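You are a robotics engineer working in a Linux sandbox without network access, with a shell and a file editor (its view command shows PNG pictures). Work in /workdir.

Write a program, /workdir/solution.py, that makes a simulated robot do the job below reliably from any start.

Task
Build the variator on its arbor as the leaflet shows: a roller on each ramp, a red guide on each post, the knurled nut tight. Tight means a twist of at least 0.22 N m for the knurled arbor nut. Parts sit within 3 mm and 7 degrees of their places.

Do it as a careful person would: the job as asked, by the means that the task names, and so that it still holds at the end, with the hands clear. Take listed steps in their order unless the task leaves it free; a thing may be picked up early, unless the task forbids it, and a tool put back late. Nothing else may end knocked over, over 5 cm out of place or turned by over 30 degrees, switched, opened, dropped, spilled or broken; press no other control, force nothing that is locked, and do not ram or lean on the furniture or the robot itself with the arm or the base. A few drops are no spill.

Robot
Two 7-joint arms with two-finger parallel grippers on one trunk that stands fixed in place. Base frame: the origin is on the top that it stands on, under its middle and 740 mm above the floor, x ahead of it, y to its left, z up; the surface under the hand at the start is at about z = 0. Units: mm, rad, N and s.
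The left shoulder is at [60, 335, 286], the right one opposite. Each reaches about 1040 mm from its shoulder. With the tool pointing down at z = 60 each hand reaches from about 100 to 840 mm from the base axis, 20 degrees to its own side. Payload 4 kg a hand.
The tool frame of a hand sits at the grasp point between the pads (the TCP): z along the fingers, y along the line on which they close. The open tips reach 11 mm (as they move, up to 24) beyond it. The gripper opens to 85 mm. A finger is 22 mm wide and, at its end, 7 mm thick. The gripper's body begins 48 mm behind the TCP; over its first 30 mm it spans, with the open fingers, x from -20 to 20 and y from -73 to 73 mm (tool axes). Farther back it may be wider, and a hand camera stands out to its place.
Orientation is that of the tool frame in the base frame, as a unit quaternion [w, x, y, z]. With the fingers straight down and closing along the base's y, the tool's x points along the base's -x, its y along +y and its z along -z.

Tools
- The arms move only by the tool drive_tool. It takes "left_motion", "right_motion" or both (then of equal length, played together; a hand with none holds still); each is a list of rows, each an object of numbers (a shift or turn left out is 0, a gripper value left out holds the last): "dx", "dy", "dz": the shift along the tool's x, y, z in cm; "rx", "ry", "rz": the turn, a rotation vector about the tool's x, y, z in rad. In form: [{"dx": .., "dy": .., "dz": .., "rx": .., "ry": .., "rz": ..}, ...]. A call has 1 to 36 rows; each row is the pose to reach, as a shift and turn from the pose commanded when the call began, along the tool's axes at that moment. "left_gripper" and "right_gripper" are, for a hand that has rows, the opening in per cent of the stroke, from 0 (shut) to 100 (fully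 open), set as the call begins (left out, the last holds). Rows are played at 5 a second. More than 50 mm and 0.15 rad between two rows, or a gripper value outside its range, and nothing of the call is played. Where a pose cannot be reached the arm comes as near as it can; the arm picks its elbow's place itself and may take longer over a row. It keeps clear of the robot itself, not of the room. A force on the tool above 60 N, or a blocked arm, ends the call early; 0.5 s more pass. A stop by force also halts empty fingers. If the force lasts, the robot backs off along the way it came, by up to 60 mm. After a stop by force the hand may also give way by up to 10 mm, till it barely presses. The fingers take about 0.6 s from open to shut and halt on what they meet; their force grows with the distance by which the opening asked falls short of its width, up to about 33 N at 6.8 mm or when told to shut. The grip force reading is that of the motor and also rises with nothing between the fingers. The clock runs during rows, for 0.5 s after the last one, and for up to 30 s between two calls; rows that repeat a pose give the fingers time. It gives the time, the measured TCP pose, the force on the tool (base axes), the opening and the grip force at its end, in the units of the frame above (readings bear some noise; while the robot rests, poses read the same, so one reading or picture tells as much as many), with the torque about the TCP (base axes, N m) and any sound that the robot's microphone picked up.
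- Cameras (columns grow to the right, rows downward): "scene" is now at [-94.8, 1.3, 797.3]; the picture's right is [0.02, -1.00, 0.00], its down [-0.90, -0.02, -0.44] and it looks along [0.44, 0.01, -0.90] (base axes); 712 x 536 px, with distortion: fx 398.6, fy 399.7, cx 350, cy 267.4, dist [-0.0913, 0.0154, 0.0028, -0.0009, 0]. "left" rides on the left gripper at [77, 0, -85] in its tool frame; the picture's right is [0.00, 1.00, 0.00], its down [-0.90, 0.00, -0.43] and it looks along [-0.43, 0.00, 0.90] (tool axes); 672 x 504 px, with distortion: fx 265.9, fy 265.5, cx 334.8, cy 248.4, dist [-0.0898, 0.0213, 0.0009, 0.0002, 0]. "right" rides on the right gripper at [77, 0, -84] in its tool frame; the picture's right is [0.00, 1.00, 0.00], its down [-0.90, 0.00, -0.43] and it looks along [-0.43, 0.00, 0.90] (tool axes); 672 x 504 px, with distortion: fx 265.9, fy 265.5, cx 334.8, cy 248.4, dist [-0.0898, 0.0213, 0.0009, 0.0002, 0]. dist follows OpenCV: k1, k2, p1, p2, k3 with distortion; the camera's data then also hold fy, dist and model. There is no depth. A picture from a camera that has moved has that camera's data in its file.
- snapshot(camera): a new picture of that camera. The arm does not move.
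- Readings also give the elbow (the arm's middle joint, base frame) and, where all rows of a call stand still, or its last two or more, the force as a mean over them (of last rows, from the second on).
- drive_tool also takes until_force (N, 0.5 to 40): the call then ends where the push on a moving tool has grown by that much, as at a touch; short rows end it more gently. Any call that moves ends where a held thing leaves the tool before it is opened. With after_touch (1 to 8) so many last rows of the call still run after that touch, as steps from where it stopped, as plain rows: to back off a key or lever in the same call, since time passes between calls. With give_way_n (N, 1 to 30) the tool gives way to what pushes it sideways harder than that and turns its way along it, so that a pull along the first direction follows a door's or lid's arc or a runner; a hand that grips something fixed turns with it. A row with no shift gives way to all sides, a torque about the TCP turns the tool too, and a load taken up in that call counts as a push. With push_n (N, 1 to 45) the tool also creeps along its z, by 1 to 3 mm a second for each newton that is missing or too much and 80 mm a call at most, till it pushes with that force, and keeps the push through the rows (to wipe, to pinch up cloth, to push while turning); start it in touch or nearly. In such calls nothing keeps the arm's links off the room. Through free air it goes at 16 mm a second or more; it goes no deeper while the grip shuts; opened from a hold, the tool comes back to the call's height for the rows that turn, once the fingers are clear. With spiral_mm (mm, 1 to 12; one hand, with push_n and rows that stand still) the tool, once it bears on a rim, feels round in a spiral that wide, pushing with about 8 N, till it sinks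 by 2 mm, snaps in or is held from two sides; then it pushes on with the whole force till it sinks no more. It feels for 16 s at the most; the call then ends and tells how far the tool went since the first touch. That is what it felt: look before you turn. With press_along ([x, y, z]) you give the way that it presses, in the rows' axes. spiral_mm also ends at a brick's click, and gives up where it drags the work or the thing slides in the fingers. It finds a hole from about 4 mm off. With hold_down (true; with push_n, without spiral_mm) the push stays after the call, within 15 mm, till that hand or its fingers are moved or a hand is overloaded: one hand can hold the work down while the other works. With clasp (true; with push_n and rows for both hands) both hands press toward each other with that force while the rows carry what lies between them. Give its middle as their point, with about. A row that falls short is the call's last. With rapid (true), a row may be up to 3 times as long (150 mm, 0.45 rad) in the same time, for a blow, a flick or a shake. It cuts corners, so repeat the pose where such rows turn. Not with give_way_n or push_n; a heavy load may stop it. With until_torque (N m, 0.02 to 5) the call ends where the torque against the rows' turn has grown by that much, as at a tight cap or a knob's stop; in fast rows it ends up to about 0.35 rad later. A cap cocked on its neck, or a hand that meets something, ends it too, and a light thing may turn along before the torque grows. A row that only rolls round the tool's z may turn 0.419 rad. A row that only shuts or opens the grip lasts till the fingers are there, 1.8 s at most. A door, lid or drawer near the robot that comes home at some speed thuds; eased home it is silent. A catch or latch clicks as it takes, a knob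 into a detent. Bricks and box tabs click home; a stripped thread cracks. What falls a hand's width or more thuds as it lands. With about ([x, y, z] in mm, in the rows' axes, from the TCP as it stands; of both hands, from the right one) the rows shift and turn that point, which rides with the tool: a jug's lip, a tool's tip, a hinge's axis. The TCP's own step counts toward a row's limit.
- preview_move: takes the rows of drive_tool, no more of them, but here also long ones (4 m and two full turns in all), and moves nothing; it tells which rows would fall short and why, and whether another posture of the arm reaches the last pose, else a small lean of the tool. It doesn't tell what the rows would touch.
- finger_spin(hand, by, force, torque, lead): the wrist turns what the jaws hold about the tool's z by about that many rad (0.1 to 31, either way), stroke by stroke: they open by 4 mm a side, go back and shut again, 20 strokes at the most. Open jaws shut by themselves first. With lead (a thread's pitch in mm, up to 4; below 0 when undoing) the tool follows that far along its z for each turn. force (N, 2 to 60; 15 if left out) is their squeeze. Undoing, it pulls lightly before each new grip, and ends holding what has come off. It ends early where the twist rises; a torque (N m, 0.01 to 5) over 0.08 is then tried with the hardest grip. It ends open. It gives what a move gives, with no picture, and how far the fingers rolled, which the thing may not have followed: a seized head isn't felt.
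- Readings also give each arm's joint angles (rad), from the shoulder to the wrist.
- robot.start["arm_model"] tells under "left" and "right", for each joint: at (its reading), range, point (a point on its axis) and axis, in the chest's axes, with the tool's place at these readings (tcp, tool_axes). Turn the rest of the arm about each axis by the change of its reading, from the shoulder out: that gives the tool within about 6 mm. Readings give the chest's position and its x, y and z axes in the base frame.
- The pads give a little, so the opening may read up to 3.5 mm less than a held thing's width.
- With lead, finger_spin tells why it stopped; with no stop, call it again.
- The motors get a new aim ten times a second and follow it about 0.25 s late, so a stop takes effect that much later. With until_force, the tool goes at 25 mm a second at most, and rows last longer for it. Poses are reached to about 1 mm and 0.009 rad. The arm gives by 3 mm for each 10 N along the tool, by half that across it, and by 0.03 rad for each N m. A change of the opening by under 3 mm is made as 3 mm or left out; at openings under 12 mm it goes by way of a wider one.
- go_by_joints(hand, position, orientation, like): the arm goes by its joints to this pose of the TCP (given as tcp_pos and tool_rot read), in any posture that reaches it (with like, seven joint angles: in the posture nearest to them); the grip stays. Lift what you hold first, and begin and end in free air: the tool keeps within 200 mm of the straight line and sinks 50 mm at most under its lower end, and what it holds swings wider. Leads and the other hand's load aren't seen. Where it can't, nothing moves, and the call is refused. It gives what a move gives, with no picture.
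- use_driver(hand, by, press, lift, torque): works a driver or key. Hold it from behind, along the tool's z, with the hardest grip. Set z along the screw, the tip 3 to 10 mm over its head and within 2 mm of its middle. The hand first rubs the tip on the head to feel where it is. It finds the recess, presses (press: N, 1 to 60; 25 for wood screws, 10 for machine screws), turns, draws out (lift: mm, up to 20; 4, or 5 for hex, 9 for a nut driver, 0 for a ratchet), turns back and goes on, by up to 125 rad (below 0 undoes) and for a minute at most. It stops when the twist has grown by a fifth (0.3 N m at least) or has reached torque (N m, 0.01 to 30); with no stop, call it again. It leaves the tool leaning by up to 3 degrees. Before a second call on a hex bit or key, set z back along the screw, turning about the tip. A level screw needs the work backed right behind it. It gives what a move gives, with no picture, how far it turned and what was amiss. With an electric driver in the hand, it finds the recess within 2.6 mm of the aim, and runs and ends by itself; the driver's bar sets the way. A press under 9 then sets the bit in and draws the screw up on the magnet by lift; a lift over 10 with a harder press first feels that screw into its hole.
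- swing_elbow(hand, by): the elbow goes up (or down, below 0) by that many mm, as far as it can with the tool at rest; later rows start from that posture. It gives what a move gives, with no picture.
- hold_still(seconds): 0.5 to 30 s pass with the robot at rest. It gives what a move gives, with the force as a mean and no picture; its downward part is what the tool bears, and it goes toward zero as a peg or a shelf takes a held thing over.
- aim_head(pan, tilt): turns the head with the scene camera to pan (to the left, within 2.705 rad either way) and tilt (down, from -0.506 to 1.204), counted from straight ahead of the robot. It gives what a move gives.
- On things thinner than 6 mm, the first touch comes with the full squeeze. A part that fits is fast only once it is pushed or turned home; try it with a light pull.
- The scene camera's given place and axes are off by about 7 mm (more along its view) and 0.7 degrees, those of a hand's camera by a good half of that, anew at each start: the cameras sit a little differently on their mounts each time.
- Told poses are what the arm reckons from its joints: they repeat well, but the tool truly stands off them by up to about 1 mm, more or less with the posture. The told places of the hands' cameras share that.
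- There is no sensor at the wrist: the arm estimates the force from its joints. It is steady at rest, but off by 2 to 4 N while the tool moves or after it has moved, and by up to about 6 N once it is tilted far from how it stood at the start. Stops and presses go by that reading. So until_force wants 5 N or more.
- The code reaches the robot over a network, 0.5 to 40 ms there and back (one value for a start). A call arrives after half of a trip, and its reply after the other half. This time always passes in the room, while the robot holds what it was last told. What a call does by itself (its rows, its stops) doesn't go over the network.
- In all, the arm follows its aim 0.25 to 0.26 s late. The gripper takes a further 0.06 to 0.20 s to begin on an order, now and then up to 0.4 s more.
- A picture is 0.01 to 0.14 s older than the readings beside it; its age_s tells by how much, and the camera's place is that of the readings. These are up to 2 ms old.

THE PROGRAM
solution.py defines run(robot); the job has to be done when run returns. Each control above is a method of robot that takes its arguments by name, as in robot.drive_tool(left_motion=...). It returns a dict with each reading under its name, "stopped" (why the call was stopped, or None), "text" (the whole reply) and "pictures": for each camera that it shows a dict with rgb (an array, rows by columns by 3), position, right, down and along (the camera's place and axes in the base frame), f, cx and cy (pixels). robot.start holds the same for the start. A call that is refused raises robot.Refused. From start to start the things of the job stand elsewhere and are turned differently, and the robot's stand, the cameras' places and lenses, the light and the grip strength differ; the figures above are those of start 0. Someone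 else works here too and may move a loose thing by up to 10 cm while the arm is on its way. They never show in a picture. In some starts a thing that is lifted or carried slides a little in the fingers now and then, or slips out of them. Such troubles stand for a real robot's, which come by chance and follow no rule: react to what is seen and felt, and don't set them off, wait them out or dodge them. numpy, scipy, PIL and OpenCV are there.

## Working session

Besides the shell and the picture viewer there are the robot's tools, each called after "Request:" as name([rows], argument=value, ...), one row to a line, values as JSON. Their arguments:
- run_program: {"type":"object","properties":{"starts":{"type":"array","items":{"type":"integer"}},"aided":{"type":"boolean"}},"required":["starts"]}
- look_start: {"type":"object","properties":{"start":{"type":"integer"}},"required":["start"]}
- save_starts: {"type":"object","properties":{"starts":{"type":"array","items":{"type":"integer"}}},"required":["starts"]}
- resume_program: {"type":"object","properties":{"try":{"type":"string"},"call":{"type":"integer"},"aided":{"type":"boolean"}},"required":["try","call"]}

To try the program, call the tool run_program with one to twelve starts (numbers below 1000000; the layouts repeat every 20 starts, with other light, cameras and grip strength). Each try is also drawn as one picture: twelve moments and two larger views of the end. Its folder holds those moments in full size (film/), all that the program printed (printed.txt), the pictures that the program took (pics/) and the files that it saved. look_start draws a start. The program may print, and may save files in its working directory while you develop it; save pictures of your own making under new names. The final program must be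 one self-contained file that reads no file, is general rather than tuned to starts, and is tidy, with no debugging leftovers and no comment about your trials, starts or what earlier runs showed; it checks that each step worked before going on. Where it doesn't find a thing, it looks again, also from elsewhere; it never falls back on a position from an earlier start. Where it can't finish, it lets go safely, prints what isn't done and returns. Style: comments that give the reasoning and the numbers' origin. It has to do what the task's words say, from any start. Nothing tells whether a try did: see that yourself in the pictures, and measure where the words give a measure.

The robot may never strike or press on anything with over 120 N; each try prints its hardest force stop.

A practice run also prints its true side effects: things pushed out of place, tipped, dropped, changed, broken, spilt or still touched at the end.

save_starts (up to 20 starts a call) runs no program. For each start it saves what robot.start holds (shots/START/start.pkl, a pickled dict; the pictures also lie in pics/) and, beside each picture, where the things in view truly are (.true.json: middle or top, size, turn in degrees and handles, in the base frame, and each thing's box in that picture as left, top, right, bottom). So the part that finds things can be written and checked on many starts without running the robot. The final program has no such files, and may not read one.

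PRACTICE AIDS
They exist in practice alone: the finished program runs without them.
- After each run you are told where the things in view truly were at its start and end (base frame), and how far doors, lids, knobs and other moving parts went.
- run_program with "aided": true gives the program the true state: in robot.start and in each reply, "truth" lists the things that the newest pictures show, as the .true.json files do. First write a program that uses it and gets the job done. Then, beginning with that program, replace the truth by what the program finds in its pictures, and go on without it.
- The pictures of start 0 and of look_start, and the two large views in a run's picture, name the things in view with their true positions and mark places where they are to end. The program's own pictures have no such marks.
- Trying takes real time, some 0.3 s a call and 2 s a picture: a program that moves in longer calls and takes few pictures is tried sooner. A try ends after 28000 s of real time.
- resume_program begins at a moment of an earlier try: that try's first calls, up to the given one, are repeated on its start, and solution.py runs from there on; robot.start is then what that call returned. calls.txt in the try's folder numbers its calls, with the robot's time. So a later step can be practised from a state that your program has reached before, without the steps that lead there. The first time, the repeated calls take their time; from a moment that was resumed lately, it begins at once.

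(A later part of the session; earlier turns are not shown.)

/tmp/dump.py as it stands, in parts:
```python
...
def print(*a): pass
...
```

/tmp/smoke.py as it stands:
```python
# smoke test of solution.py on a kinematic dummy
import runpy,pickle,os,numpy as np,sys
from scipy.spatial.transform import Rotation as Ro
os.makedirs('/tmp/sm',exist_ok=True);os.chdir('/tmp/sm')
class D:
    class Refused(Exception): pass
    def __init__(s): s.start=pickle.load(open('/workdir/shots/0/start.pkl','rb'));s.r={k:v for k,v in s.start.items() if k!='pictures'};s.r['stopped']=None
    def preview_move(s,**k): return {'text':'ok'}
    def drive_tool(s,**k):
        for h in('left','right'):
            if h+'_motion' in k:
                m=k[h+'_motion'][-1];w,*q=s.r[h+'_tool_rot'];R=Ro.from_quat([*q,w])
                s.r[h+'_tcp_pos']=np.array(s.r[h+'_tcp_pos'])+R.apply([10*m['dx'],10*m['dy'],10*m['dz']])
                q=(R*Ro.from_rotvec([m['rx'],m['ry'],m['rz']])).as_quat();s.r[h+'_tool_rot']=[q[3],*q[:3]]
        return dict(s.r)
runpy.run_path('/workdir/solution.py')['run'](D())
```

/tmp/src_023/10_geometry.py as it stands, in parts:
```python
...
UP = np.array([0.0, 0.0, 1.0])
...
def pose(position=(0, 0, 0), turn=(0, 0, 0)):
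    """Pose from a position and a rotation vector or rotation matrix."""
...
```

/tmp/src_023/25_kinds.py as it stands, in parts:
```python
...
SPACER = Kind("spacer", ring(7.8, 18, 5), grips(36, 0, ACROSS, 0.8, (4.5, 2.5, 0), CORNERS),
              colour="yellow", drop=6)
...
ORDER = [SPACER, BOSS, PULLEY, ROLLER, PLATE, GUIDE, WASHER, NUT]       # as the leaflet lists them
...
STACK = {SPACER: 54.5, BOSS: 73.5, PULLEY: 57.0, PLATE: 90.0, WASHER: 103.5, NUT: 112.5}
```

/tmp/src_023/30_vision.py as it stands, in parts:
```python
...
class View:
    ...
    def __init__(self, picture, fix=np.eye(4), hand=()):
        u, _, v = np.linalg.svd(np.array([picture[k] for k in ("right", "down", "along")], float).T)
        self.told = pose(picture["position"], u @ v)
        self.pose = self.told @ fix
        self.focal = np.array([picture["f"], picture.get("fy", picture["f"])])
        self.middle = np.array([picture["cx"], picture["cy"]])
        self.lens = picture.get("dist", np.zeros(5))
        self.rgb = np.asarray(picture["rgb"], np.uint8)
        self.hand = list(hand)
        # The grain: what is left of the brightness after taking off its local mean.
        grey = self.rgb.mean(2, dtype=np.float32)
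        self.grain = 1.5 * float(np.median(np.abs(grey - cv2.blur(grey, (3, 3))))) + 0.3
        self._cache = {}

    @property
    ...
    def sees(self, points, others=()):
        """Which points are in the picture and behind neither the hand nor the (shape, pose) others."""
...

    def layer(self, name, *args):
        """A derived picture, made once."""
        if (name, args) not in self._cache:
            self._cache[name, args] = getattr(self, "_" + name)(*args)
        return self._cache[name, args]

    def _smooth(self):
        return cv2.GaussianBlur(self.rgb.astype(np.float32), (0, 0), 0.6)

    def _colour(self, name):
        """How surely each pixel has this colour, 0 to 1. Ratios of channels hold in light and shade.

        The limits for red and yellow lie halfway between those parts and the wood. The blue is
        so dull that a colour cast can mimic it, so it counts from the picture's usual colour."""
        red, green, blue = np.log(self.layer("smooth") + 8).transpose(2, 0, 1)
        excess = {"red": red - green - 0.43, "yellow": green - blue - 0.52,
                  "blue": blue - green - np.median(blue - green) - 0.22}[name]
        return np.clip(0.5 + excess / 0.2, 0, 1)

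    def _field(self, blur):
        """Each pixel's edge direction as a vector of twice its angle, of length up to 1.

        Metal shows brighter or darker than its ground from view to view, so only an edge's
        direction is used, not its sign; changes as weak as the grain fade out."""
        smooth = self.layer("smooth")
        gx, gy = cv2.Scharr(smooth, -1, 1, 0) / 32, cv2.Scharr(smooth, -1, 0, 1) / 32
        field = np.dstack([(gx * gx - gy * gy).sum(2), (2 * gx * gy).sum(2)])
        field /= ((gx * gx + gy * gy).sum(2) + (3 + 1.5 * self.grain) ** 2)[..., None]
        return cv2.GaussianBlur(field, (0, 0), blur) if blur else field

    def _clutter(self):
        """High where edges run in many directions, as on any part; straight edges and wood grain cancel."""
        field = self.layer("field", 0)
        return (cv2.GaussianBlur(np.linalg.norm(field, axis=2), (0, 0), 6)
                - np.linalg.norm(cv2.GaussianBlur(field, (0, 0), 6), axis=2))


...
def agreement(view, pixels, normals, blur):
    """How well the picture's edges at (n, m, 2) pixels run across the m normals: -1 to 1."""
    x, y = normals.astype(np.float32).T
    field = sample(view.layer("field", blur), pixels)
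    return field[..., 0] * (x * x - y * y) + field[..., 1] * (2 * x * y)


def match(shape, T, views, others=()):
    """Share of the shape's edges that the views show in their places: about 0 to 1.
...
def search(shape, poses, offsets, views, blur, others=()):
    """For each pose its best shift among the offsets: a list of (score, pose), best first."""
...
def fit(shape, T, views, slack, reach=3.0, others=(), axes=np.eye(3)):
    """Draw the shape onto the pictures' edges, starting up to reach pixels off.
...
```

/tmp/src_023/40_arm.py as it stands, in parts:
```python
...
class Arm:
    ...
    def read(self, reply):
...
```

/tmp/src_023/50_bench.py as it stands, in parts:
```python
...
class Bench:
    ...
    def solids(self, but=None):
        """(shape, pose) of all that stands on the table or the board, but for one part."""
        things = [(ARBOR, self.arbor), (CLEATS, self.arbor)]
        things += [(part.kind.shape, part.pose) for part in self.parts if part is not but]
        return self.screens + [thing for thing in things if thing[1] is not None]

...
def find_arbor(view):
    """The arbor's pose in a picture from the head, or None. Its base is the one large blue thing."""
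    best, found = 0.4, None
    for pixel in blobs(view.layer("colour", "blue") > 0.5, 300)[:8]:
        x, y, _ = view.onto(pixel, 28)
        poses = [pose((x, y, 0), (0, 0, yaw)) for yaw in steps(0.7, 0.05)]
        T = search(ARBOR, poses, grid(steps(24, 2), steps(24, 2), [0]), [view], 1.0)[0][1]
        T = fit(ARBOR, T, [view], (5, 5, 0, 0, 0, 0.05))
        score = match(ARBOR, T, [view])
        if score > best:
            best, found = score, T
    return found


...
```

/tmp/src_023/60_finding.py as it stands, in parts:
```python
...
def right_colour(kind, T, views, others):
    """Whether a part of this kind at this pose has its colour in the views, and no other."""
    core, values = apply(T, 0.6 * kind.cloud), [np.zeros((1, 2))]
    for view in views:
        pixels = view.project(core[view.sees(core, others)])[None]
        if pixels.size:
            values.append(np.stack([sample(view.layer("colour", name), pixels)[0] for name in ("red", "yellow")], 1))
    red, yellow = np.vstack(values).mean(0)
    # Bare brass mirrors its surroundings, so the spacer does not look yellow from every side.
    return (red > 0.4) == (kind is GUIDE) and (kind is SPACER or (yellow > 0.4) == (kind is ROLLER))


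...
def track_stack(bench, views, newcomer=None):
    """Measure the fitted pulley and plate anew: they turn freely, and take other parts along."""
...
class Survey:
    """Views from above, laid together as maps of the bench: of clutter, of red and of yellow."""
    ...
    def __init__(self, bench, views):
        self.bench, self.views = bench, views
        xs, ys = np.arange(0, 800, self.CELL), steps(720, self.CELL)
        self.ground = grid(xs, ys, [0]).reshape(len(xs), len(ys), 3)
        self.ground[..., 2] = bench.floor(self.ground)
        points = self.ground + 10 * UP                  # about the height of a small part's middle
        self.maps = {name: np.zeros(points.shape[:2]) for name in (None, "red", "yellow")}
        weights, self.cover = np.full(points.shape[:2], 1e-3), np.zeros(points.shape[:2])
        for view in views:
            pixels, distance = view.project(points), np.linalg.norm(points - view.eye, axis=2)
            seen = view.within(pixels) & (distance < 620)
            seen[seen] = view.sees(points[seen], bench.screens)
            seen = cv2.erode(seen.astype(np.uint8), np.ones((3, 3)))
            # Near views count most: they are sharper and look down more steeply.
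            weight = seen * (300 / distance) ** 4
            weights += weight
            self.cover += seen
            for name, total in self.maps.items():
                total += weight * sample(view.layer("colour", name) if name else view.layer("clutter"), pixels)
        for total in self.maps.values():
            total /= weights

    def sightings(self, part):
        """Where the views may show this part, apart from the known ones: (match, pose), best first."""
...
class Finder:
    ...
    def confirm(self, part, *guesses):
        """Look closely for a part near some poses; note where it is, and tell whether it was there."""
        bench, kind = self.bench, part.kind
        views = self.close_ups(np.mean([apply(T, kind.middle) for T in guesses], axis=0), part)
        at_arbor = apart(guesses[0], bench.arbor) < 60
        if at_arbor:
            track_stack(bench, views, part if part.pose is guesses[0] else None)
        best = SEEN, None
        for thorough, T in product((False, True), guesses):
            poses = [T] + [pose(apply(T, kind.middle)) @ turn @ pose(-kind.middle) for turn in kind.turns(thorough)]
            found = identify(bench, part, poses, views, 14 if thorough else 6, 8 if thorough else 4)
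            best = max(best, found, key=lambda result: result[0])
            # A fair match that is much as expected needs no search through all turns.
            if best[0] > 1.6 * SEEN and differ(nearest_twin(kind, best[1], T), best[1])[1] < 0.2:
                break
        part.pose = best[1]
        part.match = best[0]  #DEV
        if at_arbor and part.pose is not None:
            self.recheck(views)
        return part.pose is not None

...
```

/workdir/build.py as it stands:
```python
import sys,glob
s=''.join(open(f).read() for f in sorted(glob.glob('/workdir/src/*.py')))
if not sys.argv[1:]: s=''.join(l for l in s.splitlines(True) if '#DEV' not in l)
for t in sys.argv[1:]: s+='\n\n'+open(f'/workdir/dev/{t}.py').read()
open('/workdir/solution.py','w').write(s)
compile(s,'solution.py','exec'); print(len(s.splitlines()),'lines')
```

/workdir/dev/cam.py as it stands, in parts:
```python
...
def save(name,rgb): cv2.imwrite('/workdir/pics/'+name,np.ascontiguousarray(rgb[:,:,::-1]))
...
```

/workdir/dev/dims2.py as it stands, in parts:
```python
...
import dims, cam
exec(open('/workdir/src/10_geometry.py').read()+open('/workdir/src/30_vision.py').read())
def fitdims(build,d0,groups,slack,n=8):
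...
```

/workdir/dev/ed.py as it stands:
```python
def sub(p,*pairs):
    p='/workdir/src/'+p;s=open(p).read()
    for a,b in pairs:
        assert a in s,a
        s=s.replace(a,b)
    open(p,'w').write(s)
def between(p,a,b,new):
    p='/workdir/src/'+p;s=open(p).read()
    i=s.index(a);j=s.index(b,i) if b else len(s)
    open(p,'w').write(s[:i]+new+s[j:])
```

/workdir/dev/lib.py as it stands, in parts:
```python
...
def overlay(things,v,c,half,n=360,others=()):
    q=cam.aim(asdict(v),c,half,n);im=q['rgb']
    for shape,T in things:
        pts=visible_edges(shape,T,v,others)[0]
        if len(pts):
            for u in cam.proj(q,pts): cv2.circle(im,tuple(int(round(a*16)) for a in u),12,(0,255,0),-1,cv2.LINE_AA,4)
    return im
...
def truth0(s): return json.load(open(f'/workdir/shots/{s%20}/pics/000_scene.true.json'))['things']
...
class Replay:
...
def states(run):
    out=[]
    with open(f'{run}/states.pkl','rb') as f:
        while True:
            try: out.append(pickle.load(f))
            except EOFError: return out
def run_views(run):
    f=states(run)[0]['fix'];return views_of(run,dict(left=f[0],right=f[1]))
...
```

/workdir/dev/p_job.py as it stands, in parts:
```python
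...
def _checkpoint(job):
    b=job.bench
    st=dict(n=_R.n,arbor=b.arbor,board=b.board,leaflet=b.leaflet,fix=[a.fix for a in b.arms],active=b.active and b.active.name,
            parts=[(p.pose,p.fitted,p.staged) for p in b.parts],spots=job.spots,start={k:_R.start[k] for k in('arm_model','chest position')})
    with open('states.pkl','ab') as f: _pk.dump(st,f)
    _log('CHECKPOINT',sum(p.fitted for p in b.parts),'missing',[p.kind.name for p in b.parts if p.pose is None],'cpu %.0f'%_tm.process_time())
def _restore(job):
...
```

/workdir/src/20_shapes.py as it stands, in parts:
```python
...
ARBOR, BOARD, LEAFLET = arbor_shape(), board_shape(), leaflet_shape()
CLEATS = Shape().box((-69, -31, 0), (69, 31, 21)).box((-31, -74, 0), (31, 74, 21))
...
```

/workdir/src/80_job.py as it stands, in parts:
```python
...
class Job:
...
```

Request:
run_program(starts=[7,100,101,102,103,108,109,111,112,114,116,118], aided=true)

```text
start 7: the program ran to its end; ended at 1122 s after 706 calls; force stops 0; side effects: none; picture: runs/024_start7/film.png
truly, at the start (base frame, mm): brass spacer middle [215.0, 180.0, 23.0], turned -90.0 degrees; drive boss middle [216.0, 129.0, 29.0], turned 54.0 degrees; variator pulley middle [345.0, 230.0, 33.0], turned -90.0 degrees; roller weight middle [205.0, -90.0, 21.0], turned -90.0 degrees; roller weight middle [205.0, -145.0, 21.0], turned -90.0 degrees; roller weight middle [205.0, -200.0, 21.0], turned -90.0 degrees; roller weight middle [260.0, -90.0, 21.0], turned -90.0 degrees; roller weight middle [260.0, -145.0, 21.0], turned -90.0 degrees; roller weight middle [260.0, -200.0, 21.0], turned -90.0 degrees; ramp plate middle [365.0, -130.0, 26.0], turned -90.0 degrees; slide guide middle [142.0, -290.0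, 9.0], turned -102.0 degrees; slide guide middle [341.0, -297.0, 21.0], turned -20.0 degrees; slide guide middle [467.0, -226.0, 9.0], turned 80.0 degrees; arbor washer middle [385.0, -235.0, 22.0], turned -90.0 degrees; knurled arbor nut middle [173.0, 305.0, 20.0], turned -3.0 degrees; variator leaflet middle [563.0, 67.0, 133.0], turned -92.0 degrees
truly, at the end (base frame, mm): variator pulley middle [310.0, 41.0, 77.0], turned -87.0 degrees; ramp plate middle [310.0, 41.0, 96.0], turned -87.0 degrees; slide guide middle [328.0, 76.0, 93.0], turned 63.0 degrees; slide guide middle [331.0, 8.0, 93.0], turned -57.0 degrees; slide guide middle [273.0, 39.0, 93.0], turned -177.0 degrees; knurled arbor nut middle [310.0, 40.0, 112.0], turned 31.0 degrees
calls 706 real 2627 s cpu 224 s

start 100: the simulator could not run this start; take another

start 101: the simulator could not run this start; take another

start 102: the program ran to its end; ended at 1162 s after 755 calls; force stops 0; side effects: none; picture: runs/024_start102/film.png
truly, at the start (base frame, mm): brass spacer middle [265.0, 280.0, 23.0], turned -90.0 degrees; drive boss middle [179.0, 145.0, 12.0], turned 86.0 degrees; variator pulley middle [395.0, 330.0, 33.0], turned -90.0 degrees; roller weight middle [255.0, 10.0, 21.0], turned -90.0 degrees; roller weight middle [255.0, -45.0, 21.0], turned -90.0 degrees; roller weight middle [255.0, -100.0, 21.0], turned -90.0 degrees; roller weight middle [310.0, 10.0, 21.0], turned -90.0 degrees; roller weight middle [310.0, -45.0, 21.0], turned -90.0 degrees; roller weight middle [310.0, -100.0, 21.0], turned -90.0 degrees; ramp plate middle [415.0, -30.0, 26.0], turned -90.0 degrees; slide guide middle [283.0, -197.0, 21.0],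 turned -130.0 degrees; slide guide middle [341.0, -197.0, 21.0], turned 125.0 degrees; slide guide middle [489.0, -135.0, 21.0], turned 136.0 degrees; arbor washer middle [435.0, -135.0, 22.0], turned -90.0 degrees; knurled arbor nut middle [198.0, 415.0, 14.0], turned 25.0 degrees; variator leaflet middle [613.0, 101.0, 133.0], turned -91.0 degrees
truly, at the end (base frame, mm): variator pulley middle [360.0, 141.0, 77.0], turned -91.0 degrees; ramp plate middle [360.0, 140.0, 96.0], turned -91.0 degrees; slide guide middle [379.0, 107.0, 93.0], turned -61.0 degrees; slide guide middle [380.0, 173.0, 93.0], turned 59.0 degrees; slide guide middle [323.0, 141.0, 93.0], turned 179.0 degrees; knurled arbor nut middle [360.0, 140.0, 112.0], turned -160.0 degrees
calls 755 real 2698 s cpu 197 s

start 103: the program ran to its end; ended at 1071 s after 721 calls; force stops 0; side effects: none; picture: runs/024_start103/film.png
truly, at the start (base frame, mm): brass spacer middle [265.0, 230.0, 23.0], turned -90.0 degrees; drive boss middle [238.0, 180.0, 29.0], turned 121.0 degrees; variator pulley middle [356.0, 227.0, 33.0], turned -90.0 degrees; roller weight middle [255.0, -40.0, 21.0], turned -90.0 degrees; roller weight middle [255.0, -95.0, 21.0], turned -90.0 degrees; roller weight middle [255.0, -150.0, 21.0], turned -90.0 degrees; roller weight middle [310.0, -40.0, 21.0], turned -90.0 degrees; roller weight middle [310.0, -95.0, 21.0], turned -90.0 degrees; roller weight middle [310.0, -150.0, 21.0], turned -90.0 degrees; ramp plate middle [415.0, -80.0, 26.0], turned -90.0 degrees; slide guide middle [185.0, 103.0, 9.0], turned 47.0 degrees; slide guide middle [453.0, -226.0, 21.0], turned -85.0 degrees; slide guide middle [472.0, -274.0, 9.0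], turned 5.0 degrees; arbor washer middle [435.0, -185.0, 22.0], turned -90.0 degrees; knurled arbor nut middle [286.0, 417.0, 20.0], turned 100.0 degrees; variator leaflet middle [610.0, 132.0, 133.0], turned -89.0 degrees
truly, at the end (base frame, mm): variator pulley middle [360.0, 90.0, 77.0], turned -92.0 degrees; ramp plate middle [361.0, 90.0, 96.0], turned -91.0 degrees; slide guide middle [323.0, 91.0, 93.0], turned 178.0 degrees; slide guide middle [378.0, 57.0, 93.0], turned -62.0 degrees; slide guide middle [381.0, 123.0, 93.0], turned 59.0 degrees; arbor washer middle [361.0, 90.0, 103.0], turned -53.0 degrees; knurled arbor nut middle [360.0, 90.0, 112.0], turned -43.0 degrees
calls 721 real 2752 s cpu 188 s

start 108: the program ran to its end; ended at 1043 s after 682 calls; force stops 0; side effects: none; picture: runs/024_start108/film.png
truly, at the start (base frame, mm): brass spacer middle [265.0, 230.0, 23.0], turned -90.0 degrees; drive boss middle [251.0, 346.0, 29.0], turned 38.0 degrees; variator pulley middle [395.0, 280.0, 33.0], turned -90.0 degrees; roller weight middle [255.0, -40.0, 21.0], turned -90.0 degrees; roller weight middle [255.0, -95.0, 21.0], turned -90.0 degrees; roller weight middle [255.0, -150.0, 21.0], turned -90.0 degrees; roller weight middle [310.0, -40.0, 21.0], turned -90.0 degrees; roller weight middle [310.0, -95.0, 21.0], turned -90.0 degrees; roller weight middle [310.0, -150.0, 21.0], turned -90.0 degrees; ramp plate middle [415.0, -80.0, 26.0], turned -90.0 degrees; slide guide middle [257.0, 0.0, 21.0], turned 75.0 degrees; slide guide middle [373.0, -170.0, 21.0], turned 65.0 degrees; slide guide middle [441.0, -241.0, 21.0], turned 61.0 degrees; arbor washer middle [435.0, -185.0, 22.0], turned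 -90.0 degrees; knurled arbor nut middle [184.0, 221.0, 8.0], turned 154.0 degrees; variator leaflet middle [600.0, 90.0, 133.0], turned -90.0 degrees
truly, at the end (base frame, mm): brass spacer middle [361.0, 90.0, 54.0], turned -98.0 degrees; drive boss middle [361.0, 90.0, 73.0], turned 21.0 degrees; variator pulley middle [361.0, 90.0, 77.0], turned -90.0 degrees; roller weight middle [362.0, 115.0, 77.0], turned -90.0 degrees; ramp plate middle [360.0, 90.0, 96.0], turned -91.0 degrees; slide guide middle [322.0, 91.0, 93.0], turned 179.0 degrees; slide guide middle [379.0, 57.0, 93.0], turned -61.0 degrees; slide guide middle [380.0, 124.0, 93.0], turned 61.0 degrees; knurled arbor nut middle [360.0, 90.0, 112.0], turned 178.0 degrees
calls 682 real 2630 s cpu 208 s

start 109: the simulator could not run this start; take another

start 111: the program ran to its end; ended at 1083 s after 701 calls; force stops 0; side effects: none; picture: runs/024_start111/film.png
truly, at the start (base frame, mm): brass spacer middle [265.0, 230.0, 23.0], turned -90.0 degrees; drive boss middle [162.0, -4.0, 17.0], turned -79.0 degrees; variator pulley middle [395.0, 280.0, 33.0], turned -90.0 degrees; roller weight middle [255.0, -40.0, 21.0], turned -90.0 degrees; roller weight middle [255.0, -95.0, 21.0], turned -90.0 degrees; roller weight middle [255.0, -150.0, 21.0], turned -90.0 degrees; roller weight middle [310.0, -40.0, 21.0], turned -90.0 degrees; roller weight middle [310.0, -95.0, 21.0], turned -90.0 degrees; roller weight middle [310.0, -150.0, 21.0], turned -90.0 degrees; ramp plate middle [415.0, -80.0, 26.0], turned -90.0 degrees; slide guide middle [199.0, -144.0, 8.0], turned 91.0 degrees; slide guide middle [488.0, -237.0, 21.0], turned 117.0 degrees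; slide guide middle [376.0, -277.0, 9.0], turned 30.0 degrees; arbor washer middle [435.0, -185.0, 22.0], turned -90.0 degrees; knurled arbor nut middle [176.0, 239.0, 8.0], turned -127.0 degrees; variator leaflet middle [603.0, 111.0, 133.0], turned -90.0 degrees
truly, at the end (base frame, mm): variator pulley middle [361.0, 90.0, 77.0], turned -89.0 degrees; ramp plate middle [360.0, 90.0, 96.0], turned -89.0 degrees; slide guide middle [322.0, 90.0, 93.0], turned -180.0 degrees; slide guide middle [380.0, 58.0, 93.0], turned -59.0 degrees; slide guide middle [378.0, 123.0, 93.0], turned 61.0 degrees; knurled arbor nut middle [360.0, 90.0, 112.0], turned -92.0 degrees
calls 701 real 2669 s cpu 209 s

start 112: the simulator could not run this start; take another

start 114: the simulator could not run this start; take another

start 116: the simulator could not run this start; take another

start 118: the simulator could not run this start; take another
```

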